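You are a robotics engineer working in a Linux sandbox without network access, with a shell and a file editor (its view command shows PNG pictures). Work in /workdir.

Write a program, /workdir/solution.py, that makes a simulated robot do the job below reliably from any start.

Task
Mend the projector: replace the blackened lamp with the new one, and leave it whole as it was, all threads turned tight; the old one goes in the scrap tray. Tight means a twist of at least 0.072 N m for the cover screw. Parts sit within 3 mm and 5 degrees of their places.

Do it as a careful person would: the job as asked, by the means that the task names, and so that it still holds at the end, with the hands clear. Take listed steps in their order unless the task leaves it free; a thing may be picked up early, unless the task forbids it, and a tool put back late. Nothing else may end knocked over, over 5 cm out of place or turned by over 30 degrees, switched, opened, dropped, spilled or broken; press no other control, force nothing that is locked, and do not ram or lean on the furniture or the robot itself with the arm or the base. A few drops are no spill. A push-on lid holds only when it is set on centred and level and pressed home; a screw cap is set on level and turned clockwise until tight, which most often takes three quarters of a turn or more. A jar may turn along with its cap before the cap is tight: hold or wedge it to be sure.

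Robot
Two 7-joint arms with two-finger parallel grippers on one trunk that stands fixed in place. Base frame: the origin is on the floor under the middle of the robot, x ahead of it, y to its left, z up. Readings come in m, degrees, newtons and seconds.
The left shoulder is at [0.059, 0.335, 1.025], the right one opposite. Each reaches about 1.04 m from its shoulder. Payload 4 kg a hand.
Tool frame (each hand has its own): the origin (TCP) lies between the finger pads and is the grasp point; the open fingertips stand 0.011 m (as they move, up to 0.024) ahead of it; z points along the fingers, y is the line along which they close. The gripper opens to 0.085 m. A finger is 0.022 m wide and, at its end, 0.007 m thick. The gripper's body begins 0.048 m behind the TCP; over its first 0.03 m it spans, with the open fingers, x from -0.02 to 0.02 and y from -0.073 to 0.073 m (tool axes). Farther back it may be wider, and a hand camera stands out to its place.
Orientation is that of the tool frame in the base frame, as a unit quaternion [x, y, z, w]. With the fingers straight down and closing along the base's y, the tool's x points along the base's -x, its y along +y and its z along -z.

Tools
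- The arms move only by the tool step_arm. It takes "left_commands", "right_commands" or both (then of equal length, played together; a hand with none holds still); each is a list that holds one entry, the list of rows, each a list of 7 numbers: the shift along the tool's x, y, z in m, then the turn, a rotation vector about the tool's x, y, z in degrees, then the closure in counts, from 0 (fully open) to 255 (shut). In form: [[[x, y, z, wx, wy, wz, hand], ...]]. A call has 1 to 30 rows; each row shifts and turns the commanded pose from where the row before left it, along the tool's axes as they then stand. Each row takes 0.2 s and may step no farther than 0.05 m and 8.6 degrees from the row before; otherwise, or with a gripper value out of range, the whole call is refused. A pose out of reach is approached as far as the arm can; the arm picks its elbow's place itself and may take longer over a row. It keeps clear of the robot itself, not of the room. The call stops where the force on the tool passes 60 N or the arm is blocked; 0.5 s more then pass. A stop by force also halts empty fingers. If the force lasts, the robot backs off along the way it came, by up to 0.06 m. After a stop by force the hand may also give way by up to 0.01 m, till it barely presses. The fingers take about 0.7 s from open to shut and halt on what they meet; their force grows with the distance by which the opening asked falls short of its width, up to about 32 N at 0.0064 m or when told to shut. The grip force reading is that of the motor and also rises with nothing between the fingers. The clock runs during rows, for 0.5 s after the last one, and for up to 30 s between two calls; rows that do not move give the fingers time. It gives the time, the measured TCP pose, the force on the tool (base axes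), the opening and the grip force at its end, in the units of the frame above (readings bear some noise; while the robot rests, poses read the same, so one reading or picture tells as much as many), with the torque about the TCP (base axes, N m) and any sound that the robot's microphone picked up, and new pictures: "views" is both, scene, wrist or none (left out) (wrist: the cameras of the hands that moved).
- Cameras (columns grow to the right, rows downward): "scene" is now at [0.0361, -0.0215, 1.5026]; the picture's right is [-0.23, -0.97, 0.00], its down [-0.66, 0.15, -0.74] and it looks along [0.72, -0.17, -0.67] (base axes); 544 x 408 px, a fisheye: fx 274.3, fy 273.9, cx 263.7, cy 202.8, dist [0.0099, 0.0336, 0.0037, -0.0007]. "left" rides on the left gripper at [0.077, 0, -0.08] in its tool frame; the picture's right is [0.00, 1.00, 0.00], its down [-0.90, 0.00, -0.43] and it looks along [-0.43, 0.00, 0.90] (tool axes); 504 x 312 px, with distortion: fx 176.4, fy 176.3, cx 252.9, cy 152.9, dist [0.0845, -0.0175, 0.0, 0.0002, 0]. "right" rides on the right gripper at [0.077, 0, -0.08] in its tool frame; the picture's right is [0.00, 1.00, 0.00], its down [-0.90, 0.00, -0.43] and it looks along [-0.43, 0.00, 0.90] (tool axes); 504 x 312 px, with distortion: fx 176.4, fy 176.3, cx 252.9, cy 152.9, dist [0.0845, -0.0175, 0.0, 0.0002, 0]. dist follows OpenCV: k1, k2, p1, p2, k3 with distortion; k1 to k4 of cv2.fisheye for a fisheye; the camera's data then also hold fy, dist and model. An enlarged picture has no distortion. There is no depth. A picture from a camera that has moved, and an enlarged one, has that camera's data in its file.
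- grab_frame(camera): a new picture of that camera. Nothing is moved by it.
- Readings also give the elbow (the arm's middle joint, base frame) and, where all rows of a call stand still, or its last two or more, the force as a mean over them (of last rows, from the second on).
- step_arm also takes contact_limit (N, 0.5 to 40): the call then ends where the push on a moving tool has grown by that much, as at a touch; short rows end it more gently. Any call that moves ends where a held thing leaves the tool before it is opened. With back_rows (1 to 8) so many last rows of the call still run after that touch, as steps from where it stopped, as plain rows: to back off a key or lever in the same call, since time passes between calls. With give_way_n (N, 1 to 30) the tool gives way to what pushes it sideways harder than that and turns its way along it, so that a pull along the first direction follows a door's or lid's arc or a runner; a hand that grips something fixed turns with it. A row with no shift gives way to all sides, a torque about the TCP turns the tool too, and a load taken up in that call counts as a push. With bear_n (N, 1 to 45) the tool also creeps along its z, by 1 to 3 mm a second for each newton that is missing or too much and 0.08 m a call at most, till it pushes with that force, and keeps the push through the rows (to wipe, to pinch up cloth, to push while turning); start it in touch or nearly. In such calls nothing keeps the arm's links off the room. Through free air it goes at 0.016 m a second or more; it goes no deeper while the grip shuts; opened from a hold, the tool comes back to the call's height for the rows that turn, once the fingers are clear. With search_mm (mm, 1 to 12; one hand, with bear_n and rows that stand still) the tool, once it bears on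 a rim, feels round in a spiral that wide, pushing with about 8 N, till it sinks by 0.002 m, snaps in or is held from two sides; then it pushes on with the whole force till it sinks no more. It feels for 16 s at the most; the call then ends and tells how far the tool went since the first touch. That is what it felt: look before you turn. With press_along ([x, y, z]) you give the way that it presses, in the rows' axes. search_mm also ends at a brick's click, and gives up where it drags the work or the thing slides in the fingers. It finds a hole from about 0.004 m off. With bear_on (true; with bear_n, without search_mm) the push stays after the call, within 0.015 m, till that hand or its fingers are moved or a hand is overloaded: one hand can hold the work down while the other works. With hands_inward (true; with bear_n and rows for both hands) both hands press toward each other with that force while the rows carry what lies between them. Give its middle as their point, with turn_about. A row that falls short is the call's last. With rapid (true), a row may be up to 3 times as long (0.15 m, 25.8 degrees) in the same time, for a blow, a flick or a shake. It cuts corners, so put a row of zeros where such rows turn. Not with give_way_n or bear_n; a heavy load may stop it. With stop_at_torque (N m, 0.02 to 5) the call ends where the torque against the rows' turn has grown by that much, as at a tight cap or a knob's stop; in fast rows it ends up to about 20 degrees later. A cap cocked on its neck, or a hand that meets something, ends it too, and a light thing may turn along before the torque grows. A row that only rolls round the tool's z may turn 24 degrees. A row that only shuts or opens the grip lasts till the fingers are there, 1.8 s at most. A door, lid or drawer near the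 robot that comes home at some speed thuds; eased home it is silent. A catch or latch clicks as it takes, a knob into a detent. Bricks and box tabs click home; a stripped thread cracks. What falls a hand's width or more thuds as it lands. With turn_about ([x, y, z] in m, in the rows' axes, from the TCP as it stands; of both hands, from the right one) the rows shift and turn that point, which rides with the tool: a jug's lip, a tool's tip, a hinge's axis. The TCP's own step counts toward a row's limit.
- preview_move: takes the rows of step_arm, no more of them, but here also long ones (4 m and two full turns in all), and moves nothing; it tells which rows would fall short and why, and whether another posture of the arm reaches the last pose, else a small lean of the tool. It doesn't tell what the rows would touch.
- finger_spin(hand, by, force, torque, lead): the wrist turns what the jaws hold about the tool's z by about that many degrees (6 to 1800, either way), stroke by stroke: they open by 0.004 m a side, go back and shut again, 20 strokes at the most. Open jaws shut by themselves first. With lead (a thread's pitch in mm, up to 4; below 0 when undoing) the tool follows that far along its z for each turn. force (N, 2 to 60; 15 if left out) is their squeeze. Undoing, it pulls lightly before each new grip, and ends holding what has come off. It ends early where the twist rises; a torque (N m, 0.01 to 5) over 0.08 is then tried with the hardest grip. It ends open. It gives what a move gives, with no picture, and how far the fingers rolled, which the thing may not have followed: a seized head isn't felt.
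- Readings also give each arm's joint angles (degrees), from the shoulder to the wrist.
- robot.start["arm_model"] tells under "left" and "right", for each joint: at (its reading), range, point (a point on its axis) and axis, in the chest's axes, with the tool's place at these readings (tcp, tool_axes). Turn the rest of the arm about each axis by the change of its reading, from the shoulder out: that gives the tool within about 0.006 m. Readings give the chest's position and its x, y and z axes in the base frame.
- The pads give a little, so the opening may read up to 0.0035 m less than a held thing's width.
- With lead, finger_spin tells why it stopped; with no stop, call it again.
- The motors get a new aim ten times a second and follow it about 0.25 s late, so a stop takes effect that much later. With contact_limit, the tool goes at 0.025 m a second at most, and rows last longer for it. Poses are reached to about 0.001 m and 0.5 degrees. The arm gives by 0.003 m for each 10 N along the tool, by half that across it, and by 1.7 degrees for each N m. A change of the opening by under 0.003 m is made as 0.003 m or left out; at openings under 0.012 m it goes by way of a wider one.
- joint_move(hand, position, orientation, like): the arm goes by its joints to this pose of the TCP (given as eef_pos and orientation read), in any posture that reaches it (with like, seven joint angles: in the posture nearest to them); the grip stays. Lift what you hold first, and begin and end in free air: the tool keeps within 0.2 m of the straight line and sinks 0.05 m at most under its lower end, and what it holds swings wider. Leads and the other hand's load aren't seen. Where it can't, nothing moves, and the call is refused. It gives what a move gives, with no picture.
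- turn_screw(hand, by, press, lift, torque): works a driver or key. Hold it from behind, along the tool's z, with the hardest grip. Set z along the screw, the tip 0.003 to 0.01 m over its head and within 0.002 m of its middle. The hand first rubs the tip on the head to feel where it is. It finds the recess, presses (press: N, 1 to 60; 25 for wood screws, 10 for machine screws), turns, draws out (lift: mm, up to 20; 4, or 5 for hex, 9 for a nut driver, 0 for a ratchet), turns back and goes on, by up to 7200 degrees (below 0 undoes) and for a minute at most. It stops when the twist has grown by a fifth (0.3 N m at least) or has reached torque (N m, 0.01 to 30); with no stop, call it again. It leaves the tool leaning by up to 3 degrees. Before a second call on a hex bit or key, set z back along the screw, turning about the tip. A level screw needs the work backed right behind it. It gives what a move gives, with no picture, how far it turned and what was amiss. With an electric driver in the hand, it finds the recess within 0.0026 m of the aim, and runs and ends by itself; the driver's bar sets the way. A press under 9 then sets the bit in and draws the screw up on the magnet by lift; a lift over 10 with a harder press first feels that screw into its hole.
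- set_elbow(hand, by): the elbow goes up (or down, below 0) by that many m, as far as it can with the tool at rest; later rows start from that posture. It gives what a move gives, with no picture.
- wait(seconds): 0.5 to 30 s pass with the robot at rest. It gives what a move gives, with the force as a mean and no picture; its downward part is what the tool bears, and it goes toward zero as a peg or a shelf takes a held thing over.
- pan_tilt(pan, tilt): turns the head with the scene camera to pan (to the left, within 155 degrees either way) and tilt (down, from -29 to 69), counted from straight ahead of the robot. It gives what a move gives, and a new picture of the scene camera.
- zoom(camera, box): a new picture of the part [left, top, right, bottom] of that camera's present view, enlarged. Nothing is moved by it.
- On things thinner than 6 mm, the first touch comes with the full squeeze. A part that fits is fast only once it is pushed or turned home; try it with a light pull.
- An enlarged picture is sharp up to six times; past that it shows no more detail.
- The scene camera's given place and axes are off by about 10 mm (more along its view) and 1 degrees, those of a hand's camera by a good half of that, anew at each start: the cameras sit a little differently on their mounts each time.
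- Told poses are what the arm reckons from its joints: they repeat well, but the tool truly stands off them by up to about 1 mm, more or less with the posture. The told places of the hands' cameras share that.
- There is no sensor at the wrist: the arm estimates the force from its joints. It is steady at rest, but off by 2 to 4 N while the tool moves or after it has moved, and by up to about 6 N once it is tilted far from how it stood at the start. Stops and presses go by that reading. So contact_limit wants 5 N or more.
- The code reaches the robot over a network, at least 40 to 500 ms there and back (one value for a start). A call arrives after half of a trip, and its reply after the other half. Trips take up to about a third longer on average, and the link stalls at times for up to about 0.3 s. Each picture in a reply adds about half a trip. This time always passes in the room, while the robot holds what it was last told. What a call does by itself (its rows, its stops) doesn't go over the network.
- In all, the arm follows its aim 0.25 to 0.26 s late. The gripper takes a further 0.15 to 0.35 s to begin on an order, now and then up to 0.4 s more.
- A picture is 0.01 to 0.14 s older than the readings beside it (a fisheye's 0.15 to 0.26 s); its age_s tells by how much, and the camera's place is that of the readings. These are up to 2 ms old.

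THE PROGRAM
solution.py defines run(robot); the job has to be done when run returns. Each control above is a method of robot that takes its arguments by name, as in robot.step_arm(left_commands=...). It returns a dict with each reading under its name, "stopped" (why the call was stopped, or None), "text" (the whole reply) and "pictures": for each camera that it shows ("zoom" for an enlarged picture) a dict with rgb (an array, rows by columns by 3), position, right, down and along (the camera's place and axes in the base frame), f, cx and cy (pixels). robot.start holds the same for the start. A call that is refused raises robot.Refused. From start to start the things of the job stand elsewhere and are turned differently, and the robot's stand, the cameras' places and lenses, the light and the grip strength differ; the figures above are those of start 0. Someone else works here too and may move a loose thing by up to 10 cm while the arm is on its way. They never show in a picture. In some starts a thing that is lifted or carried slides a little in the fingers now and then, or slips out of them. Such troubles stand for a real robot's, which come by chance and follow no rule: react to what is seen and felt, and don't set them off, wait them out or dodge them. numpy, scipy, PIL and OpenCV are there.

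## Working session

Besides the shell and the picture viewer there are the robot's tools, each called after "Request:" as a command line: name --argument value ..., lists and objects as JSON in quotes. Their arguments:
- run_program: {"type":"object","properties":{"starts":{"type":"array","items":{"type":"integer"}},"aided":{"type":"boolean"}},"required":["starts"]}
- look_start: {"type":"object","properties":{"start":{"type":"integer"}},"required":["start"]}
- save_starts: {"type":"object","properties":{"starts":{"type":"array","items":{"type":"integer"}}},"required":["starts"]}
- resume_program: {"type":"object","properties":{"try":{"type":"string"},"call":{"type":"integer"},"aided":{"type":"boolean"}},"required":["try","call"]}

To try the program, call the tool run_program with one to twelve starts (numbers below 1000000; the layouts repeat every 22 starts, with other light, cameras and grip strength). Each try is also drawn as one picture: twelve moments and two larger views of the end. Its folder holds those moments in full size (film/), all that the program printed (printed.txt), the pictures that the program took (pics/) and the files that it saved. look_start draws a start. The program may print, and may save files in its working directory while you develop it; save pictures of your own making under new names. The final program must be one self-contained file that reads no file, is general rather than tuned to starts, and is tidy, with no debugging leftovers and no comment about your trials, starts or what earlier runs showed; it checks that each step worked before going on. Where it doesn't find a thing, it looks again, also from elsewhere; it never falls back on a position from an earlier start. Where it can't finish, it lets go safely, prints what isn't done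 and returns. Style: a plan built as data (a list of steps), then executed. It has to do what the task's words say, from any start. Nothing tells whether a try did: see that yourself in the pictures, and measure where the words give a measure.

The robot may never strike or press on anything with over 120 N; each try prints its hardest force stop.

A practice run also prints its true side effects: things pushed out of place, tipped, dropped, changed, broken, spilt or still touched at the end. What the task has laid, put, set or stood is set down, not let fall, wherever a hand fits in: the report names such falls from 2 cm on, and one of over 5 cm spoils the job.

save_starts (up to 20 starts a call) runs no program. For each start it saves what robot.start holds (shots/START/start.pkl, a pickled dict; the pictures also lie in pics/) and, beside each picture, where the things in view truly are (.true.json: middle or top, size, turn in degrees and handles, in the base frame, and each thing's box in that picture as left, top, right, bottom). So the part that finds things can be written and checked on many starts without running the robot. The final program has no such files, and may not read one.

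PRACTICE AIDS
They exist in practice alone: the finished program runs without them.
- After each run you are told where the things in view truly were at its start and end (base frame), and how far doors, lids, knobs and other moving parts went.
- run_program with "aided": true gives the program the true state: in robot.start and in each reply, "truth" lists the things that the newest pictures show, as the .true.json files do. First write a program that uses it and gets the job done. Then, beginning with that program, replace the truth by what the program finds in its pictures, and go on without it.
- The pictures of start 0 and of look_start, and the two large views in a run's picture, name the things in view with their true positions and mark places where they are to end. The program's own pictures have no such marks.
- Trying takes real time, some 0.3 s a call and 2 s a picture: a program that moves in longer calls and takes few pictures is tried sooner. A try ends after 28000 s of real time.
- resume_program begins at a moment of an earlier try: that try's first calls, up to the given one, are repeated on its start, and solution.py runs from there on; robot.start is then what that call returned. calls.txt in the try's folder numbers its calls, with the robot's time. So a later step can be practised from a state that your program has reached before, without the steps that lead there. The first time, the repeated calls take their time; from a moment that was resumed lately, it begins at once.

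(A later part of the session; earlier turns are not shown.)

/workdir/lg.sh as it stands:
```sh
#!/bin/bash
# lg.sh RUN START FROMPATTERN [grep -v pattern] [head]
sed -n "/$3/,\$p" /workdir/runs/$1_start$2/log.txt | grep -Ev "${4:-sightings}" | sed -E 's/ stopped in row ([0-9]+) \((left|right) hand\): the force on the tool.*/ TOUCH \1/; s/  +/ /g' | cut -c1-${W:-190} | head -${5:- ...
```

```bash
cd /workdir; W=230 ./lg.sh 068 0 'STEP 4' 'sightings' 60; echo; tail -5 runs/068_start14/log.txt | cut -c1-250; cat runs/068_start14/printed.txt | tail -5
```

```text
 106 c71 STEP 4 break the cover screws loose real 202
 106 c71 plan screwdriver cost 0.4 right [ 0.6675 -0.1575 0.7792] tilt 15 posture [ 0.655 62.35 15.401 68.444 -113.733]
 118 c75 ELBOW [41.2, 62.9, 54.0, 52.4, -31.7, 81.2, -87.4] [27.4, 56.4, 12.8, 51.4, 3.8, 76.6, -105.3] None
 118 c76 examine right screwdriver v019 score 0.77 [ 0.6768 -0.2359 0.7554] d 0.21 err [-0.9 1. -0.4] yaw 95.7/-84.0 tilt 83.5/0
 132 c85 taken screwdriver w 0.0356 g 31.3 j [28.0, 56.8, 13.8, 51.1, 3.2, 76.4, -105.3]
 132 c86 grip screwdriver v020 sc 0.87 moved [ 0.4 0.3 -0.9] turn [-0. 0.3 0.9] w 0.0356 new err [-1.2 1.2 -0.4] yaw 94.8/-84.0 tilt 83.7/0
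 144 c90 right 30 {'contact_limit': 6} [0.617, -0.1663, 0.8314] F [0.3, 2.6, -0.8] T 0.45 w 0.0356 g 31.6 j [-20, 75, -24, 58, -38, 83, -51] TOUCH 20
 146 c91 right 4 {'bear_n': 15.239999999999995} [0.6174, -0.1667, 0.8313] F [-3.1, 0.1, 14.6] T 0.41 w 0.0356 g 31.3 j [-20, 76, -24, 57, -38, 84, -51] 
 148 c92 right 5 {'bear_n': 15.239999999999997} [0.6144, -0.1591, 0.8339] F [-3.5, 5.2, 16.4] T 0.16 w 0.0356 g 31.6 j [-15, 65, -20, 65, -34, 75, -54] 
 160 c93 right 5 {'bear_n': 15.239999999999997} [0.6166, -0.1642, 0.8355] F [-5.0, 1.4, 15.2] T 0.0 w 0.0349 g 31.7 j [-8, 56, -13, 70, -28, 66, -62] 
 162 c94 right 5 {'bear_n': 15.239999999999997} [0.6145, -0.1564, 0.8365] F [-3.1, 6.0, 13.5] T 0.11 w 0.034 g 32.0 j [3, 50, -6, 74, -20, 60, -70] 
 167 c95 right 5 {'bear_n': 15.239999999999997} [0.6151, -0.1563, 0.8334] F [-1.3, 6.0, 12.3] T -0.16 w 0.034 g 31.7 j [17, 47, 5, 75, -10, 57, -84] 
 170 c96 right 5 {'bear_n': 15.239999999999997} [0.6118, -0.1534, 0.8243] F [-0.8, 5.7, 6.5] T -0.12 w 0.034 g 31.5 j [30, 50, 14, 74, 0, 58, -96] 
 171 c98 grip screwdriver v021 sc 0.77 moved [38.8 -0.8 -7. ] turn [ 0.6 29.3 -1.4] w 0.034 new err [-0.9 2.2 -0.6] yaw 106.2/-75.0 tilt 29.5/49
 182 c102 right 30 {'contact_limit': 6} [0.6141, -0.1565, 0.8364] F [-0.7, 2.6, 0.3] T 0.08 w 0.034 g 31.8 j [7, 49, -1, 74, -22, 61, -71] TOUCH 19
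 183 c103 right 4 {'bear_n': 17.46} [0.6143, -0.1561, 0.8363] F [-4.1, 1.0, 16.7] T 0.08 w 0.034 g 31.6 j [7, 50, 0, 73, -22, 61, -71] 
 185 c104 right 5 {'bear_n': 17.46} [0.6145, -0.1512, 0.8361] F [-1.9, 7.0, 15.5] T -0.04 w 0.034 g 31.5 j [11, 49, 2, 73, -18, 60, -75] 
 186 c105 right 5 {'bear_n': 17.46} [0.6151, -0.1554, 0.8343] F [-0.3, 7.4, 14.0] T -0.07 w 0.034 g 31.7 j [17, 48, 6, 74, -14, 58, -80] 
 188 c106 right 5 {'bear_n': 17.46} [0.6142, -0.1523, 0.832] F [0.0, 7.1, 16.0] T 0.12 w 0.034 g 31.8 j [22, 48, 10, 74, -11, 59, -85] 
 190 c107 right 5 {'bear_n': 17.46} [0.6125, -0.154, 0.828] F [-1.4, 7.2, 16.0] T 0.16 w 0.034 g 31.9 j [27, 49, 14, 74, -7, 59, -89] 
 192 c108 right 5 {'bear_n': 17.46} [0.6121, -0.1535, 0.8213] F [-1.0, 5.9, 11.1] T 0.06 w 0.034 g 31.3 j [32, 50, 17, 74, -4, 58, -94] 
 194 c111 grip screwdriver v022 sc 0.78 moved [43.7 -0.1 -5.8] turn [ 0.3 33. -0.7] w 0.034 new err [-0.2 2.4 0.9] yaw 106.9/-76.0 tilt 33.0/45
 204 c115 right 30 {'contact_limit': 6} [0.6151, -0.1565, 0.8355] F [1.6, 2.3, 0.0] T 0.18 w 0.034 g 32.3 j [6, 51, 1, 72, -26, 64, -67] TOUCH 18
 206 c116 right 4 {'bear_n': 16.599999999999998} [0.6155, -0.1566, 0.8355] F [-1.5, 1.8, 15.4] T 0.18 w 0.034 g 31.3 j [6, 51, 1, 72, -26, 64, -67] 
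 208 c117 right 5 {'bear_n': 16.599999999999998} [0.6152, -0.1526, 0.8348] F [-0.5, 6.7, 11.9] T 0.03 w 0.034 g 31.7 j [11, 49, 4, 73, -23, 61, -72] 
 210 c118 right 5 {'bear_n': 16.599999999999998} [0.6148, -0.1539, 0.8328] F [-0.4, 6.9, 12.5] T 0.07 w 0.034 g 31.7 j [16, 48, 8, 74, -18, 60, -76] 
 211 c119 right 5 {'bear_n': 16.599999999999998} [0.6143, -0.1548, 0.8299] F [-1.2, 7.9, 13.6] T 0.06 w 0.034 g 31.5 j [22, 49, 12, 73, -14, 60, -82] 
 213 c120 right 5 {'bear_n': 16.599999999999998} [0.6135, -0.1542, 0.8248] F [-1.4, 7.0, 12.1] T 0.19 w 0.034 g 31.7 j [28, 49, 16, 74, -10, 59, -87] 
 215 c121 right 5 {'bear_n': 16.599999999999998} [0.6129, -0.1539, 0.8149] F [-0.4, 3.9, 7.3] T 0.15 w 0.034 g 31.5 j [33, 51, 20, 73, -6, 59, -92] 
 216 c122 TROUBLE the screwdriver does not swivel in the fingers ['drive_screws', 'ready_driver', 'swivel_driver']
 220 c124 STEP 4 break the cover screws loose real 506
 220 c125 grip screwdriver v023 sc 0.82 moved [48.3 0.4 -6.7] turn [-0.2 38.4 0.7] w 0.034 new err [-0.5 2.3 -2.2] yaw 106.1/-76.0 tilt 38.8/38
 230 c128 right 30 {'contact_limit': 6} [0.6151, -0.1603, 0.8343] F [0.5, 3.8, 1.0] T 0.34 w 0.034 g 32.3 j [4, 52, 4, 72, -34, 67, -60] TOUCH 20
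 231 c129 right 4 {'bear_n': 18.46} [0.6155, -0.1601, 0.8342] F [-3.7, 2.2, 17.9] T 0.34 w 0.034 g 31.7 j [4, 52, 4, 71, -34, 67, -61] 
 233 c130 right 5 {'bear_n': 18.46} [0.6158, -0.155, 0.8334] F [-2.4, 7.4, 16.3] T 0.08 w 0.034 g 31.9 j [10, 50, 7, 73, -30, 64, -65] 
 234 c131 right 5 {'bear_n': 18.46} [0.6153, -0.1562, 0.8308] F [-2.8, 9.4, 16.3] T 0.22 w 0.034 g 31.9 j [17, 49, 12, 74, -25, 62, -71] 
 236 c132 right 5 {'bear_n': 18.46} [0.6153, -0.1589, 0.825] F [-0.4, 6.7, 11.3] T 0.11 w 0.034 g 32.4 j [23, 49, 16, 75, -20, 59, -77] 
 238 c133 right 5 {'bear_n': 18.46} [0.6135, -0.1582, 0.8108] F [-0.5, 5.4, 7.8] T 0.18 w 0.034 g 31.3 j [29, 51, 20, 75, -16, 57, -82] 
 240 c134 right 5 {'bear_n': 18.46} [0.6139, -0.1545, 0.7961] F [-1.1, 2.7, 6.6] T 0.06 w 0.034 g 32.0 j [35, 54, 25, 74, -12, 57, -88] 
 241 c136 grip screwdriver v024 sc 0.64 moved [-12.7 -0.5 -17.7] turn [ 0. -18.5 0.2] w 0.034 new err [-6. 23.1 -7.2] yaw 106.2/-76.0 tilt 18.7/23
 260 c141 TROUBLE the screwdriver's tip does not meet the board ['drive_screws', 'ready_driver', 'swivel_driver']
 264 c143 STEP 4 break the cover screws loose real 557
 264 c144 grip screwdriver v025 sc 0.66 moved [ 9.6 -0.3 3.6] turn [-0. 6.9 0.4] w 0.034 new err [ -5.1 -14. -12.7] yaw -103.7/75.0 tilt 6.9/10
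 279 c148 TROUBLE the screwdriver's tip does not meet the board ['drive_screws', 'ready_driver', 'swivel_driver']
 283 c150 STEP 4 break the cover screws loose real 576
 283 c151 grip screwdriver v026 sc 0.67 moved [-1.3 -0.3 -0.6] turn [-0. -1. 0.5] w 0.034 new err [ -6.3 -16.2 -11.2] yaw -104.6/74.0 tilt 1.0/13
 298 c155 TROUBLE the screwdriver's tip does not meet the board ['drive_screws', 'ready_driver', 'swivel_driver']
 298 c155 Could not break the cover screws loose: the screwdriver's tip does not meet the board.
 302 c158 grip screwdriver v027 sc 0.72 moved [-2.5 -0.2 -0.8] turn [-0. -1.7 0.4] w 0.034 new err [ -6.1 -17.2 -11.4] yaw -104.9/74.0 tilt 1.8/13
 324 c165 grip screwdriver v028 sc 0.64 moved [1.3 0.1 0.6] turn [-0.1 1. 0.1] w 0.034 new err [ -3.5 17.4 -12.2] yaw 104.6/-76.0 tilt 1.0/12
 342 c172 grip screwdriver v029 sc 0.66 moved [-1.5 0.2 -0.6] turn [-0. -1.1 -0.1] w 0.034 new err [ -4.1 18.8 -11.7] yaw 105.1/-76.0 tilt 1.0/12
 361 c179 grip screwdriver v030 sc 0.66 moved [-1.5 -0.1 -0.7] turn [-0.1 -1.2 0.4] w 0.034 new err [ -3.9 18.9 -13.1] yaw 104.7/-76.0 tilt 1.1/12
 376 c183 Could not put away what is held: the screwdriver's tip does not meet the board.
 382 c184 right 30 {'contact_limit': 6} [0.6174, -0.1949, 0.7787] F [0.1, 0.9, 2.9] T 0.03 w 0.034 g 32.1 j [40, 58, 26, 74, 5, 56, -102] TOUCH 24
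 396 c190 Not done: break the cover screws loose; lay the screwdriver down; tighten the cover screws; put the screwdriver back; slide the projector back to its place.
 396 c190 END real 689

   95 c64   examine right new lamp v016 score 0.33 [ 0.6547 -0.1553  0.7544] d 0.24 err [-181.8   28.1  -21.6] yaw 179.2/-91.0 tilt 90.0/0
   95 c65   examine right new lamp v017 score 0.29 [ 0.6548 -0.1556  0.7543] d 0.24 err [-181.7   28.   -21.7] yaw 178.7/-91.0 tilt 90.0/0
  102 c69   examine right new lamp v018 score 0.76 [ 0.8087 -0.1838  0.7479] d 0.24 err [ 0.7 -0.8  0.4] yaw 0.0/-91.0 tilt 0.0/0
  102 c70   examine right new lamp v019 score 0.75 [ 0.8085 -0.184   0.748 ] d 0.24 err [ 0.5 -1.   0.5] yaw 0.0/-91.0 tilt 0.0/0
  109 c77   sightings pair of pegs 11.5s v020 [(0.75, [0.808, -0.344, 0.75]), (0.74, [0.638, -0.195, 0.754]), (0.7, [0.942, 0.188, 0.755])] err [ 1.9  1.5 -4.2] yaw -90.8/-91.0
```

```bash
cd /workdir && ls -la --time-style=full-iso runs/068_start14 | sort -k7 | tail -8 | cut -c20-150; tail -4 runs/068_start14/calls.txt | cut -c1-200; for s in 0 1 2 10 20; do tail -1 runs/068_start$s/log.txt; done; nproc; free -g | head -2; for s in 1 3 6 9 13 16 21 2 10 20; do echo "== $s"; grep -E "taken screwdriver|grip screwdriver|TROUBLE|swivelled|DRIVEN|slots" runs/068_start$s/log.txt | head -9 | sed -E 's/new err.*tilt/tilt/; s/  +/ /g' | cut -c1-150; done
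```

```text
t agent   18961 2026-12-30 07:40:00.545687189 +0000 v019_newlamp.jpg
t agent  475298 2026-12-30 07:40:00.545901750 +0000 v019_newlamp.pkl
t agent    4096 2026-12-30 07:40:08.259402664 +0000 pics
t agent   55114 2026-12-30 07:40:19.813801741 +0000 v020_wide.jpg
t agent  889714 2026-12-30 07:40:19.817150196 +0000 v020_wide.pkl
t agent    3144 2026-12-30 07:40:22.081801849 +0000 log.txt
t agent    4096 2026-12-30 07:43:50.277811802 +0000 film
t agent    4096 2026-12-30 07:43:50.285811803 +0000 .
76 110.3 s zoom
77 110.7 s zoom
78 131.4 s step_arm
79 137.0 s step_arm
  396 c190 END real 689
  411 c210 END real 727
 1406 c701 END real 2030
 1282 c630 END real 1859
  755 c376 END real 1059
2
               total        used        free      shared  buff/cache   available
Mem:               3           0           3           0           0           3
== 1
 165 c96 taken screwdriver w 0.0356 g 32.4 j [-12.8, 51.5, -6.0, 64.0, -15.8, 55.1, 68.2]
 165 c97 grip screwdriver v024 sc 0.86 moved [ 0.8 -0. -1.2] turn [-0.1 0.1 0.6] w 0.0356 tilt 83.7/0
 192 c110 grip screwdriver v025 sc 0.83 moved [37.4 -2.2 -5.2] turn [ 1.5 27.8 -4.3] w 0.0341 tilt 28.3/51
 219 c123 grip screwdriver v026 sc 0.82 moved [37.6 0.9 -3.9] turn [-0.4 28.4 1.4] w 0.0341 tilt 29.0/48
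 245 c135 TROUBLE the screwdriver does not swivel in the fingers ['drive_screws', 'ready_driver', 'swivel_driver']
 249 c138 grip screwdriver v027 sc 0.81 moved [47.5 -0.1 -6.9] turn [ 0.1 37.5 -0.1] w 0.0341 tilt 37.5/40
 274 c150 grip screwdriver v028 sc 0.76 moved [ 56. 0.5 -14. ] turn [-0.3 44.5 0.7] w 0.0341 tilt 45.2/28
 298 c163 grip screwdriver v029 sc 0.43 moved [0. 0. 0.] turn [-0. -0. 0.] w 0.0341 tilt 0.1/11
 298 c163 swivelled left slant -10.0 tip [-0.016 0.0002 0.0859] handle [-0.0026 0. 0.0096] w 0.0341 g 31.6
== 3
 121 c85 taken screwdriver w 0.0355 g 45.0 j [17.2, 63.3, 16.6, 35.0, -15.2, 83.0, -100.7]
 121 c86 grip screwdriver v020 sc 0.88 moved [ 0.1 -0.4 0.4] turn [-0.1 1. -0.5] w 0.0355 tilt 84.4/0
 158 c99 grip screwdriver v021 sc 0.47 moved [0. 0. 0.] turn [ 0. -0. 0.] w 0.0344 tilt 0.2/28
 158 c99 swivelled right slant -10.0 tip [-0.014 -0.0013 0.0899] handle [-0.0005 -0.0002 0.0136] w 0.0344 g 44.8
 166 c104 slots 0 v023 score 0.43 bearing 62.8 off [0. 0.4] true [63.0] [(-117.0, 0, 0.887, [1.4, -0.3])]
 170 c108 grip screwdriver v024 sc 0.30 moved [0. 0. 0.] turn [ 0. -0. 0.] w 0.0344 tilt 0.3/28
 203 c122 slots 0 v026 score 0.49 bearing 63.3 off [0.1 0.5] true [63.0] [(-117.0, 0, 0.887, [1.3, 0.3])]
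 203 c122 DRIVEN 0 1 bit 44
 203 c123 grip screwdriver v027 sc 0.32 moved [0. 0. 0.] turn [ 0. -0. 0.] w 0.0344 tilt 0.9/28
== 6
 229 c138 taken screwdriver w 0.036 g 44.2 j [31.8, 61.1, 30.4, 43.2, -26.5, 80.2, -99.2]
 229 c139 grip screwdriver v027 sc 0.86 moved [0.3 1.8 0.4] turn [-0.1 0.9 1.9] w 0.036 tilt 84.4/0
 251 c152 grip screwdriver v028 sc 0.54 moved [-27.2 -0.6 -26.9] turn [ 0.3 -29.4 1.2] w 0.0344 tilt 29.2/37
 271 c157 TROUBLE the screwdriver's tip does not meet the board ['drive_screws', 'ready_driver', 'swivel_driver']
 275 c160 grip screwdriver v029 sc 0.59 moved [ 0.4 -0.2 -0.5] turn [ 0. -0.1 0.2] w 0.0344 tilt 0.5/64
 289 c164 TROUBLE the screwdriver's tip does not meet the board ['drive_screws', 'ready_driver', 'swivel_driver']
 293 c167 grip screwdriver v030 sc 0.60 moved [-0. -0. -0.3] turn [ 0. -0.1 0. ] w 0.0344 tilt 0.2/65
 307 c171 TROUBLE the screwdriver's tip does not meet the board ['drive_screws', 'ready_driver', 'swivel_driver']
 311 c174 grip screwdriver v031 sc 0.59 moved [-0.2 0.1 -0.1] turn [ 0. -0.2 -0.1] w 0.0344 tilt 0.2/65
== 9
 135 c85 taken screwdriver w 0.0357 g 38.9 j [35.1, 60.8, 36.0, 45.7, -31.3, 80.4, -100.6]
 135 c86 grip screwdriver v020 sc 0.84 moved [0.2 0.4 0.4] turn [-0.1 1.1 0.3] w 0.0357 tilt 84.5/0
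 170 c99 grip screwdriver v021 sc 0.49 moved [0. 0. 0.] turn [-0. -0. -0.] w 0.0345 tilt 0.5/30
 170 c99 swivelled right slant -10.0 tip [-0.0129 0.0005 0.0897] handle [ 0.0006 -0.0001 0.0133] w 0.0345 g 38.5
 177 c104 slots 0 v023 score 0.79 bearing 73.4 off [-0.1 0.5] true [73.0] [(-107.0, 0, 0.887, [0.8, 0.1])]
 181 c108 grip screwdriver v024 sc 0.28 moved [0. 0. 0.] turn [-0. -0. -0.] w 0.0345 tilt 0.2/30
 217 c124 slots 0 v026 score 0.80 bearing 71.9 off [0.1 0.4] true [72.0] [(-108.0, 0, 0.887, [0.7, 0.2])]
 217 c124 DRIVEN 0 -2 bit 47
 217 c125 grip screwdriver v027 sc 0.47 moved [0. 0. 0.] turn [-0. -0. -0.] w 0.0345 tilt 0.6/30
== 13
 257 c140 taken screwdriver w 0.0355 g 28.3 j [35.1, 57.7, 29.9, 50.5, -25.7, 76.9, -101.5]
 257 c141 grip screwdriver v027 sc 0.84 moved [ 0.2 -0.1 0.8] turn [-0.1 0.7 0.3] w 0.0355 tilt 84.2/0
 281 c154 grip screwdriver v028 sc 0.61 moved [-23.5 0.4 -22.8] turn [ -0.5 -25.3 -0.4] w 0.034 tilt 25.4/18
 301 c159 TROUBLE the screwdriver's tip does not meet the board ['drive_screws', 'ready_driver', 'swivel_driver']
 305 c162 grip screwdriver v029 sc 0.67 moved [-0.5 0.2 -1.5] turn [-0.1 -0.9 -0.3] w 0.034 tilt 0.7/41
 320 c166 TROUBLE the screwdriver's tip does not meet the board ['drive_screws', 'ready_driver', 'swivel_driver']
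 324 c169 grip screwdriver v030 sc 0.72 moved [15.3 -0. 8.5] turn [-0.1 12. 0.2] w 0.034 tilt 12.1/42
 339 c173 TROUBLE the screwdriver's tip does not meet the board ['drive_screws', 'ready_driver', 'swivel_driver']
 343 c176 grip screwdriver v031 sc 0.68 moved [2. 0.1 0.6] turn [-0. 1.4 -0.1] w 0.034 tilt 1.2/31
== 16
 173 c94 taken screwdriver w 0.0358 g 19.4 j [-2.7, 54.7, 13.0, 55.7, -25.9, 64.1, 67.4]
 173 c95 grip screwdriver v024 sc 0.81 moved [ 0.5 0.9 -0.4] turn [-0.1 0.7 1.2] w 0.0358 tilt 84.2/0
 198 c108 grip screwdriver v025 sc 0.80 moved [38.3 -2.8 -5.4] turn [ 1.8 28.7 -5.7] w 0.0339 tilt 29.1/50
 223 c120 grip screwdriver v026 sc 0.80 moved [39.3 0.1 -4.2] turn [ 0.1 29. -0.2] w 0.0339 tilt 29.1/49
 245 c131 TROUBLE the screwdriver does not swivel in the fingers ['drive_screws', 'ready_driver', 'swivel_driver']
 248 c134 grip screwdriver v027 sc 0.84 moved [43.8 0.8 -5.3] turn [-0.4 33.9 1.5] w 0.0339 tilt 33.6/44
 269 c145 grip screwdriver v028 sc 0.81 moved [50.9 0.8 -8.7] turn [-0.4 40. 1.3] w 0.0339 tilt 39.9/37
 295 c157 grip screwdriver v029 sc 0.72 moved [ 54.1 0.4 -11.3] turn [-0.2 41.7 0.1] w 0.0339 tilt 41.7/31
 317 c168 TROUBLE the screwdriver does not swivel in the fingers ['drive_screws', 'ready_driver', 'swivel_driver']
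== 21
 145 c89 TROUBLE the projector does not slide ['bring_projector_near', 'slide_projector']
 247 c155 taken screwdriver w 0.0361 g 26.7 j [-3.9, 56.9, -18.6, 66.0, -28.7, 59.6, 102.3]
 247 c156 grip screwdriver v029 sc 0.75 moved [-4.3 -0.5 7.4] turn [0. 7.7 0.8] w 0.0361 tilt 75.8/0
 247 c156 TROUBLE no room to swivel the screwdriver ['drive_screws', 'ready_driver', 'swivel_driver', 'cheapest']
 252 c158 taken screwdriver w 0.0361 g 26.6 j [-2.8, 48.8, -17.3, 57.4, -28.3, 73.2, 93.0]
 252 c159 grip screwdriver v030 sc 0.77 moved [-0.2 0.4 0.4] turn [-0. 0.2 -0.4] w 0.0361 tilt 75.6/0
 257 c163 grip screwdriver v031 sc 0.76 moved [ 0.1 -0.5 -0.5] turn [ 0.1 -0.4 0.5] w 0.0361 tilt 77.8/2
 308 c191 taken screwdriver w 0.0356 g 26.1 j [-3.8, 57.2, -18.2, 65.1, -28.8, 60.8, 102.5]
 308 c192 grip screwdriver v035 sc 0.78 moved [-4.8 0.3 7.3] turn [-0. 7.5 0.3] w 0.0356 tilt 76.0/0
== 2
 305 c175 taken screwdriver w 0.036 g 29.5 j [36.5, 63.3, 25.9, 38.5, -9.5, 86.9, -111.8]
 305 c176 grip screwdriver v033 sc 0.85 moved [ 0.6 1.6 -0.7] turn [-0.1 0.6 2.3] w 0.036 tilt 84.1/0
 332 c189 grip screwdriver v034 sc 0.77 moved [ 7.3 0.1 -2.9] turn [ 0.3 6.1 -0.4] w 0.0336 tilt 6.7/74
 332 c189 swivelled right slant -3.9 tip [-0.0057 0.0026 0.0882] handle [-0.0005 0.0001 0.011 ] w 0.0336 g 23.6
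 338 c193 slots 0 v036 score 0.77 bearing 13.3 off [-0.1 0.5] true [12.0] [(-78.0, 0, 0.887, [-0.5, 0.9])]
 341 c195 grip screwdriver v037 sc 0.59 moved [-4.2 -0.2 -2.7] turn [ 0.1 -1.6 0.7] w 0.0336 tilt 1.6/82
 372 c209 slots 0 v039 score 0.76 bearing 13.2 off [-0.3 0.3] true [13.0] [(-77.0, 0, 0.887, [-0.3, 0.7])]
 372 c209 DRIVEN 0 -0 bit 45
 372 c210 grip screwdriver v040 sc 0.76 moved [ 2.7 -0.1 0.1] turn [0. 2.1 0.5] w 0.0336 tilt 7.0/73
== 10
 332 c176 taken screwdriver w 0.0357 g 31.6 j [-16.1, 53.3, -23.6, 62.7, 10.9, 55.2, 34.6]
 332 c177 grip screwdriver v039 sc 0.88 moved [ 0.4 -0.2 -1.2] turn [-0. 0.1 0.2] w 0.0357 tilt 83.6/0
 357 c190 grip screwdriver v040 sc 0.82 moved [ 1.7 0.3 -2.3] turn [-0. 2.9 -0.2] w 0.0336 tilt 3.3/78
 357 c190 swivelled left slant -7.1 tip [-0.012 0.0005 0.0875] handle [-0.0024 0.0001 0.0106] w 0.0336 g 31.8
 363 c195 slots 0 v042 score 0.54 bearing 45.0 off [-0.7 0.4] true [45.0] [(-45.0, 0, 0.887, [-0.4, 1.0])]
 367 c198 grip screwdriver v043 sc 0.79 moved [ 0.4 0.1 -0.1] turn [-0. 0.2 -0. ] w 0.0336 tilt 0.4/81
 407 c214 slots 0 v045 score 0.74 bearing 44.8 off [-0.5 0.3] true [45.0] [(-45.0, 0, 0.887, [0.1, 1.9])]
 407 c214 DRIVEN 0 -0 bit 45
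 407 c215 grip screwdriver v046 sc 0.85 moved [-0.5 0.5 -1.9] turn [-0.2 0.7 -0.1] w 0.0336 tilt 3.7/77
== 20
 214 c107 TROUBLE the fingers did not get the new lamp ['stand_ready', 'move_to_free_spot', 'carry', 'take', 'seize']
 434 c213 taken screwdriver w 0.036 g 26.8 j [13.9, 54.1, 5.8, 56.4, 10.3, 74.1, -109.8]
 434 c214 grip screwdriver v042 sc 0.87 moved [ 0.8 -1.8 -1.3] turn [ 0.1 -0.1 -1.2] w 0.036 tilt 83.3/1
 461 c227 grip screwdriver v043 sc 0.84 moved [-3.4 0.2 -3.7] turn [-0.1 -3.2 0.1] w 0.034 tilt 2.8/83
 461 c227 swivelled right slant -13.2 tip [-0.0159 -0.0015 0.0861] handle [ 0.0018 -0.0001 0.0107] w 0.034 g 21.8
 469 c232 slots 0 v045 score 0.77 bearing 9.6 off [-0.2 0.4] true [10.0] [(-80.0, 0, 0.887, [1.0, 0.1])]
 474 c236 grip screwdriver v046 sc 0.81 moved [0.2 0. 0.1] turn [-0.1 0.3 0.2] w 0.034 tilt 0.4/80
 517 c252 slots 0 v048 score 0.78 bearing 49.0 off [-0.1 0.4] true [48.0] [(-42.0, 0, 0.888, [0.8, 0.6])]
 517 c252 DRIVEN 0 39 bit 6
```

```bash
cd /workdir && for s in 20 10; do echo "== $s"; W=200 ./lg.sh 068 $s 'swivelled' "sightings|plan |examine|'bear_n': 1[5-9]|'bear_n': 2" 75 | sed -E "s/ j \[[^]]*\]//; s/new err.*tilt/tilt/; s/'(bear_n|contact_limit|search_mm)': ([0-9]+)(\.[0-9]*)?/\1 \2/g"; done
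```

```text
== 20
 461 c227 swivelled right slant -13.2 tip [-0.0159 -0.0015 0.0861] handle [ 0.0018 -0.0001 0.0107] w 0.034 g 21.8
 469 c232 slots 0 v045 score 0.77 bearing 9.6 off [-0.2 0.4] true [10.0] [(-80.0, 0, 0.887, [1.0, 0.1])]
 474 c236 grip screwdriver v046 sc 0.81 moved [0.2 0. 0.1] turn [-0.1 0.3 0.2] w 0.034 tilt 0.4/80
 478 c238 tip [-0.3 0.9 2.9] heading -1
 480 c239 tip [ 0.2 -0.4 4.4] heading -0
 481 c240 tip [ 0.1 -0.3 4.2] heading -0
 482 c241 tip [-0.4 -0.4 3.9] heading -1
 485 c242 right 13 {contact_limit 5} [0.711, -0.1541, 0.9757] F [-0.4, 0.3, -2.3] T 0.05 w 0.034 g 22.3 TOUCH 10
 485 c242 tip [-0.5 -0.1 1.6] heading -1
 503 c243 right 3 {search_mm 3, bear_n 8} [0.7091, -0.1513, 0.9729] F [-1.4, -1.0, 4.6] T 0.09 w 0.0337 g 21.8 the right tool went since the first touch: [-0.0
 503 c243 tip [-2.9 1.2 -1.2] heading 1
 508 c244 right 23 {bear_n 8} [0.7091, -0.1576, 0.9723] F [-3.3, -3.2, 8.6] T 0.02 w 0.0337 g 22.6 
 508 c244 tip [-2.1 -1.8 -1.7] heading 55
 510 c245 right 3 {} [0.7085, -0.1568, 0.9725] F [-2.6, -2.2, 7.8] T -0.03 w 0.0337 g 22.3 
 510 c245 tip [-2.4 -1.7 -1.5] heading 50
 512 c246 right 7 {contact_limit 30} [0.7073, -0.1546, 0.9762] F [-2.3, 1.4, -3.4] T -0.04 w 0.0337 g 22.1 
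 512 c246 tip [-4.9 1.1 2.1] heading 50
 517 c252 slots 0 v048 score 0.78 bearing 49.0 off [-0.1 0.4] true [48.0] [(-42.0, 0, 0.888, [0.8, 0.6])]
 517 c252 DRIVEN 0 39 bit 6
 517 c253 grip screwdriver v049 sc 0.84 moved [ 0.8 -0. -0.3] turn [ 0. 0.5 -0. ] w 0.0337 tilt 2.2/83
 517 c253 swivelled right slant -12.3 tip [-0.015 -0.0015 0.086 ] handle [ 0.0015 -0.0002 0.0103] w 0.0337 g 22.3
 525 c258 slots 1 v051 score 0.80 bearing 10.4 off [ 0.2 -0.7] true [10.0] [(-80.0, 0, 0.887, [1.5, 0.5])]
 528 c260 grip screwdriver v052 sc 0.76 moved [-0. 0.2 -0.4] turn [-0. -0.2 -0.3] w 0.0337 tilt 0.5/81
 532 c262 tip [ 0.3 -0.2 4.4] heading 6
 534 c263 tip [0.5 0.1 3.7] heading 6
 535 c264 tip [0.5 0.1 3.8] heading 6
 536 c265 tip [-1.5 0.1 4. ] heading 6
 539 c266 right 13 {contact_limit 5} [0.6674, -0.0884, 0.9735] F [-3.0, -0.7, -1.5] T 0.05 w 0.0337 g 21.7 TOUCH 8
 539 c266 tip [-2. 0.6 0.1] heading 6
 556 c267 right 3 {search_mm 3, bear_n 5} [0.6672, -0.0885, 0.9722] F [-4.5, -2.0, 0.8] T 0.08 w 0.0337 g 21.7 the right tool went since the first touch: [-0.0
 556 c267 tip [-1.2 1.2 -1.2] heading 9
 562 c268 right 23 {bear_n 5} [0.67, -0.093, 0.9724] F [-4.9, -1.9, 6.6] T -0.03 w 0.0337 g 22.6 
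 562 c268 tip [-0.7 -0.7 -1. ] heading 63
 563 c269 right 3 {} [0.6693, -0.0922, 0.9722] F [-3.5, 1.0, 4.3] T -0.07 w 0.0337 g 22.0 
 563 c269 tip [-1.1 -0.6 -1.2] heading 58
 566 c270 right 7 {contact_limit 30} [0.6693, -0.0908, 0.9798] F [-2.6, 0.6, -3.0] T -0.02 w 0.0337 g 21.8 
 566 c270 tip [-1.2 1.2 6.4] heading 58
 571 c276 slots 1 v054 score 0.81 bearing 54.8 off [ 0.2 -0.6] true [55.0] [(-35.0, 0, 0.888, [1.4, 0.4])]
 571 c276 DRIVEN 1 44 bit 6
 571 c276 STEP 5 lay the screwdriver down real 858
 571 c277 grip screwdriver v055 sc 0.81 moved [-1.5 -0.1 -0.4] turn [ 0. -1. 0.] w 0.0337 tilt 3.4/84
 585 c280 right 30 {contact_limit 6} [0.617, -0.3131, 0.8357] F [-1.7, -0.4, -1.2] T 0.23 w 0.0337 g 22.2 TOUCH 20
 587 c281 right 4 {bear_n 11} [0.6174, -0.3129, 0.8357] F [-5.0, -0.2, 12.0] T 0.21 w 0.0337 g 21.9 
 589 c282 right 5 {bear_n 11} [0.6179, -0.3189, 0.8348] F [-1.4, -3.6, 8.1] T 0.02 w 0.0337 g 22.3 
 591 c283 right 5 {bear_n 11} [0.6153, -0.3155, 0.8267] F [-4.7, -0.2, 4.8] T -0.14 w 0.0337 g 22.2 
 593 c284 right 5 {bear_n 11} [0.6161, -0.3186, 0.8143] F [-3.5, -0.9, -0.6] T 0.02 w 0.0337 g 22.2 
 594 c285 right 5 {bear_n 11} [0.6173, -0.3223, 0.7962] F [-6.0, 2.1, -1.0] T -0.44 w 0.0337 g 22.5 
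 596 c286 right 5 {bear_n 11} [0.6189, -0.3266, 0.79] F [-8.8, 0.9, 18.7] T -0.73 w 0.0337 g 21.6 
 599 c289 grip screwdriver v056 sc 0.41 moved [0. 0. 0.] turn [-0. 0. -0.] w 0.0337 tilt 3.9/155
 599 c289 swivelled right slant 68.3 tip [ 0.0737 -0.0014 0.0386] handle [ 0.0017 -0.0002 0.0099] w 0.0337 g 22.2
 599 c289 taken screwdriver w 0.0337 g 22.2
 599 c290 grip screwdriver v057 sc 0.43 moved [0. 0. 0.] turn [-0. 0. -0.] w 0.0337 tilt 3.9/155
 609 c295 grip screwdriver v058 sc 0.49 moved [0. 0. 0.] turn [-0. 0. -0.] w 0.0337 tilt 83.2/78
 615 c297 right 13 {contact_limit 10} [0.6749, -0.28, 0.8355] F [-1.0, 1.9, -0.1] T 0.06 w 0.0337 g 22.0 TOUCH 8
 615 c298 grip screwdriver v059 sc 0.52 moved [0. 0. 0.] turn [-0. 0. -0.] w 0.0337 tilt 83.4/78
 615 c298 TROUBLE the screwdriver does not rest on the table ['pb', 'put_driver_back', 'carry', 'put']
 620 c300 STEP 5 lay the screwdriver down real 915
 620 c300 taken screwdriver w 0.0337 g 21.7
 620 c301 grip screwdriver v060 sc 0.51 moved [0. 0. 0.] turn [-0. 0. -0.] w 0.0337 tilt 83.4/78
 626 c305 grip screwdriver v061 sc 0.51 moved [ 8.9 0.9 -27.6] turn [-0.1 18.4 0.6] w 0.0337 tilt 102.2/77
 632 c307 right 13 {contact_limit 10} [0.6749, -0.2797, 0.8346] F [-2.5, 1.3, 2.9] T 0.06 w 0.0337 g 22.0 TOUCH 7
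 632 c308 grip screwdriver v062 sc 0.43 moved [0. 0. 0.] turn [ 0. -0. 0.] w 0.0337 tilt 83.5/96
 632 c308 TROUBLE the screwdriver does not rest on the table ['pb', 'put_driver_back', 'carry', 'put']
 638 c310 STEP 5 lay the screwdriver down real 937
 638 c310 taken screwdriver w 0.0337 g 22.8
 638 c311 grip screwdriver v063 sc 0.59 moved [-13.2 -5. 34.2] turn [ -0.9 -28.2 -4.6] w 0.0337 tilt 55.4/96
 644 c315 grip screwdriver v064 sc 0.40 moved [0. 0. 0.] turn [-0. -0. 0.] w 0.0337 tilt 71.4/80
 649 c317 right 13 {contact_limit 10} [0.6755, -0.2805, 0.8355] F [-1.3, -1.1, 1.0] T -0.05 w 0.0337 g 22.1 TOUCH 6
 649 c318 grip screwdriver v065 sc 0.46 moved [0. 0. 0.] turn [-0. -0. 0.] w 0.0337 tilt 71.4/80
 649 c318 TROUBLE the screwdriver does not rest on the table ['pb', 'put_driver_back', 'carry', 'put']
 655 c320 STEP 5 lay the screwdriver down real 958
 655 c320 taken screwdriver w 0.0337 g 21.7
 655 c321 grip screwdriver v066 sc 0.36 moved [0. 0. 0.] turn [-0. -0. 0.] w 0.0337 tilt 71.4/80
 662 c325 grip screwdriver v067 sc 0.45 moved [0. 0. 0.] turn [-0. -0. 0.] w 0.0337 tilt 71.3/80
 667 c327 right 13 {contact_limit 10} [0.6748, -0.2804, 0.8357] F [1.2, -0.1, 0.2] T -0.07 w 0.0337 g 21.7 TOUCH 7
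== 10
 357 c190 swivelled left slant -7.1 tip [-0.012 0.0005 0.0875] handle [-0.0024 0.0001 0.0106] w 0.0336 g 31.8
 363 c195 slots 0 v042 score 0.54 bearing 45.0 off [-0.7 0.4] true [45.0] [(-45.0, 0, 0.887, [-0.4, 1.0])]
 367 c198 grip screwdriver v043 sc 0.79 moved [ 0.4 0.1 -0.1] turn [-0. 0.2 -0. ] w 0.0336 tilt 0.4/81
 370 c200 tip [0.1 0.5 3.5] heading -55
 371 c201 tip [-0.4 -0.5 4.6] heading -55
 372 c202 tip [ 0.3 -0.8 3.3] heading -55
 373 c203 tip [0.3 0.9 4.1] heading -55
 376 c204 left 13 {contact_limit 5} [0.6025, 0.3694, 0.9754] F [1.0, -0.6, -1.5] T -0.13 w 0.0336 g 31.8 TOUCH 10
 376 c204 tip [0.6 0.3 0.6] heading -55
 393 c205 left 3 {search_mm 3, bear_n 7} [0.6002, 0.3658, 0.9707] F [4.6, 0.2, 5.0] T -0.08 w 0.0336 g 31.7 the left tool went since the first touch: [-0.0025,
 393 c205 tip [ 1.2 -2.5 -4. ] heading -55
 399 c206 left 23 {bear_n 7} [0.6023, 0.3634, 0.9707] F [1.0, -1.8, 8.0] T -0.12 w 0.0336 g 31.9 
 399 c206 tip [ 0.6 -4.2 -4. ] heading -0
 400 c207 left 3 {} [0.602, 0.3633, 0.9707] F [0.9, -1.3, 8.2] T -0.07 w 0.0336 g 31.4 
 400 c207 tip [ 0.4 -4. -4. ] heading -5
 402 c208 left 7 {contact_limit 30} [0.6005, 0.3644, 0.9753] F [0.9, 0.3, -3.4] T -0.08 w 0.0336 g 31.5 
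 402 c208 tip [-2.3 -2.6 0.6] heading -5
 407 c214 slots 0 v045 score 0.74 bearing 44.8 off [-0.5 0.3] true [45.0] [(-45.0, 0, 0.887, [0.1, 1.9])]
 407 c214 DRIVEN 0 -0 bit 45
 407 c215 grip screwdriver v046 sc 0.85 moved [-0.5 0.5 -1.9] turn [-0.2 0.7 -0.1] w 0.0336 tilt 3.7/77
 407 c215 swivelled left slant -6.2 tip [-0.012 0.0011 0.0856] handle [-0.0036 0.0004 0.0086] w 0.0336 g 32.1
 407 c217 slots 0 v048 score 0.73 bearing 45.7 off [-0.4 0.3] true [45.0] [(-45.0, 0, 0.887, [0.1, 2.0])]
 411 c219 grip screwdriver v049 sc 0.89 moved [-4.5 -0.2 -4.2] turn [-0. -1.8 -0.1] w 0.0336 tilt 1.4/82
 414 c221 tip [-0. 0. 3.5] heading -9
 415 c222 tip [-0.5 0.4 4.1] heading -9
 416 c223 tip [ 1.5 -0.1 3.5] heading -9
 418 c224 tip [-0.5 -0.3 4.6] heading -9
 420 c225 left 13 {contact_limit 5} [0.6054, 0.368, 0.9695] F [1.0, -2.0, -0.8] T 0.02 w 0.0336 g 31.7 TOUCH 8
 420 c225 tip [-0.5 -0.4 0.4] heading -9
 437 c226 left 3 {search_mm 3, bear_n 7} [0.6023, 0.3617, 0.9658] F [2.3, -0.7, 3.2] T 0.01 w 0.0336 g 31.3 the left tool went since the first touch: [-0.0031, 
 437 c226 tip [-3.4 -8.1 -3.4] heading -9
 442 c227 left 22 {bear_n 7} [0.6022, 0.3643, 0.9653] F [-1.8, -1.8, 6.0] T -0.12 w 0.0336 g 31.8 
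 443 c228 left 3 {} [0.6026, 0.364, 0.9653] F [-0.8, -1.2, 4.8] T -0.03 w 0.0336 g 31.9 
 445 c229 left 7 {contact_limit 30} [0.6023, 0.3642, 0.9727] F [-0.2, -0.9, -3.8] T -0.04 w 0.0336 g 31.2 
 449 c234 slots 0 v051 score 0.77 bearing 44.3 off [-0.5 0.3] true [46.0] [(-44.0, 0, 0.887, [-0.1, 1.7])]
 449 c234 DRIVEN 0 -1 bit 91
 449 c235 grip screwdriver v052 sc 0.65 moved [-1.2 0.5 -0.7] turn [-0.2 -1. -0.6] w 0.0336 tilt 1.5/79
 449 c235 swivelled left slant -9.0 tip [-0.0177 0.0015 0.0806] handle [-0.0056 0.0002 0.0041] w 0.0336 g 31.8
 449 c237 slots 0 v054 score 0.77 bearing 45.8 off [-0.4 0.3] true [46.0] [(-44.0, 0, 0.887, [-0.0, 1.7])]
 455 c239 grip screwdriver v055 sc 0.87 moved [ 0. -0.4 0.6] turn [0. 0.2 1.1] w 0.0336 tilt 0.3/81
 458 c241 tip [ 0. -0.4 4. ] heading -53
 461 c242 left 13 {contact_limit 5} [0.6049, 0.3654, 0.9696] F [0.8, -1.4, -2.4] T -0.03 w 0.0336 g 31.9 TOUCH 9
 461 c242 tip [ 0.4 -0.1 0.4] heading -53
 468 c243 left 3 {search_mm 3, bear_n 7} [0.6083, 0.3635, 0.9612] F [0.8, -0.6, -0.5] T 0.04 w 0.0336 g 31.8 stopped in row 3 (left hand): it sank and bears aga
 468 c243 tip [ 3.3 -1.9 -7.9] heading -53
 474 c244 left 22 {bear_n 7} [0.6113, 0.3682, 0.9611] F [1.5, -3.5, 4.3] T -0.09 w 0.0336 g 31.2 
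 475 c245 left 3 {} [0.6114, 0.3685, 0.9611] F [0.6, -3.0, 5.3] T -0.08 w 0.0336 g 31.8 
 475 c245 tip [ 5.4 -2. -8.1] heading -4
 477 c246 left 7 {contact_limit 30} [0.6103, 0.3689, 0.9675] F [-0.2, -2.2, -2.6] T -0.14 w 0.0336 g 32.0 
 477 c246 tip [ 4. -1.2 -1.7] heading -4
 482 c252 slots 0 v057 score 0.77 bearing 44.6 off [-0.4 0.2] true [46.0] [(-44.0, 0, 0.887, [-0.3, 2.0])]
 482 c252 DRIVEN 0 -0 bit 136
 482 c253 grip screwdriver v058 sc 0.81 moved [ 0.3 0.6 -4.7] turn [-0.2 1.3 -1.4] w 0.0336 tilt 2.7/78
 482 c253 swivelled left slant -7.5 tip [-0.0175 0.0017 0.0766] handle [-0.0074 0.0003 -0.0002] w 0.0336 g 31.9
 482 c255 slots 0 v060 score 0.77 bearing 44.8 off [-0.4 0.3] true [46.0] [(-44.0, 0, 0.887, [-0.3, 2.0])]
 488 c259 grip screwdriver v061 sc 0.89 moved [-0.1 -0.2 -0.2] turn [ 0.1 -0.1 0.3] w 0.0336 tilt 0.2/80
 491 c261 tip [0.5 0.2 3.9] heading -9
 492 c262 tip [ 0.4 -0.5 3.7] heading -9
 494 c263 tip [-0.1 0.4 4. ] heading -9
 496 c264 left 13 {contact_limit 5} [0.6084, 0.3681, 0.9649] F [0.3, -1.4, 0.3] T 0.0 w 0.0336 g 31.8 TOUCH 7
 496 c264 tip [0.1 0.3 0.4] heading -9
 513 c265 left 3 {search_mm 3, bear_n 7} [0.6112, 0.3691, 0.9607] F [-0.4, -1.3, 4.2] T 0.03 w 0.0336 g 31.5 the left tool went since the first touch: [0.0028, 0.
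 513 c265 tip [ 2.8 2.2 -3.7] heading -8
 518 c266 left 23 {bear_n 7} [0.6106, 0.3743, 0.9606] F [2.3, -2.6, 6.8] T -0.01 w 0.0336 g 31.2 
 518 c266 tip [ 4.2 0.4 -3.9] heading 46
 520 c267 left 3 {} [0.6104, 0.3747, 0.9607] F [1.9, -3.3, 8.2] T -0.06 w 0.0336 g 31.2 
 520 c267 tip [ 3.6 0.8 -3.7] heading 41
 522 c268 left 7 {contact_limit 30} [0.609, 0.3754, 0.966] F [0.1, -0.9, -2.0] T -0.15 w 0.0336 g 31.7 
 522 c268 tip [1.5 2.3 1.6] heading 41
 526 c274 slots 0 v063 score 0.78 bearing 45.2 off [-0.4 0.3] true [46.0] [(-44.0, 0, 0.887, [-0.4, 1.9])]
 526 c274 DRIVEN 0 0 bit 181
 526 c275 grip screwdriver v064 sc 0.63 moved [ 4.2 0.1 -0.4] turn [-0.1 2.7 0.2] w 0.0336 tilt 5.4/74
 526 c275 swivelled left slant -4.9 tip [-0.0134 0.0016 0.0759] handle [-0.0067 0.0002 -0.0013] w 0.0336 g 32.5
 526 c277 slots 0 v066 score 0.77 bearing 45.0 off [-0.4 0.3] true [46.0] [(-44.0, 0, 0.887, [-0.4, 1.9])]
 532 c279 grip screwdriver v067 sc 0.76 moved [ 0.1 -0.5 0.7] turn [0.2 0.3 0.9] w 0.0336 tilt 0.7/80
```

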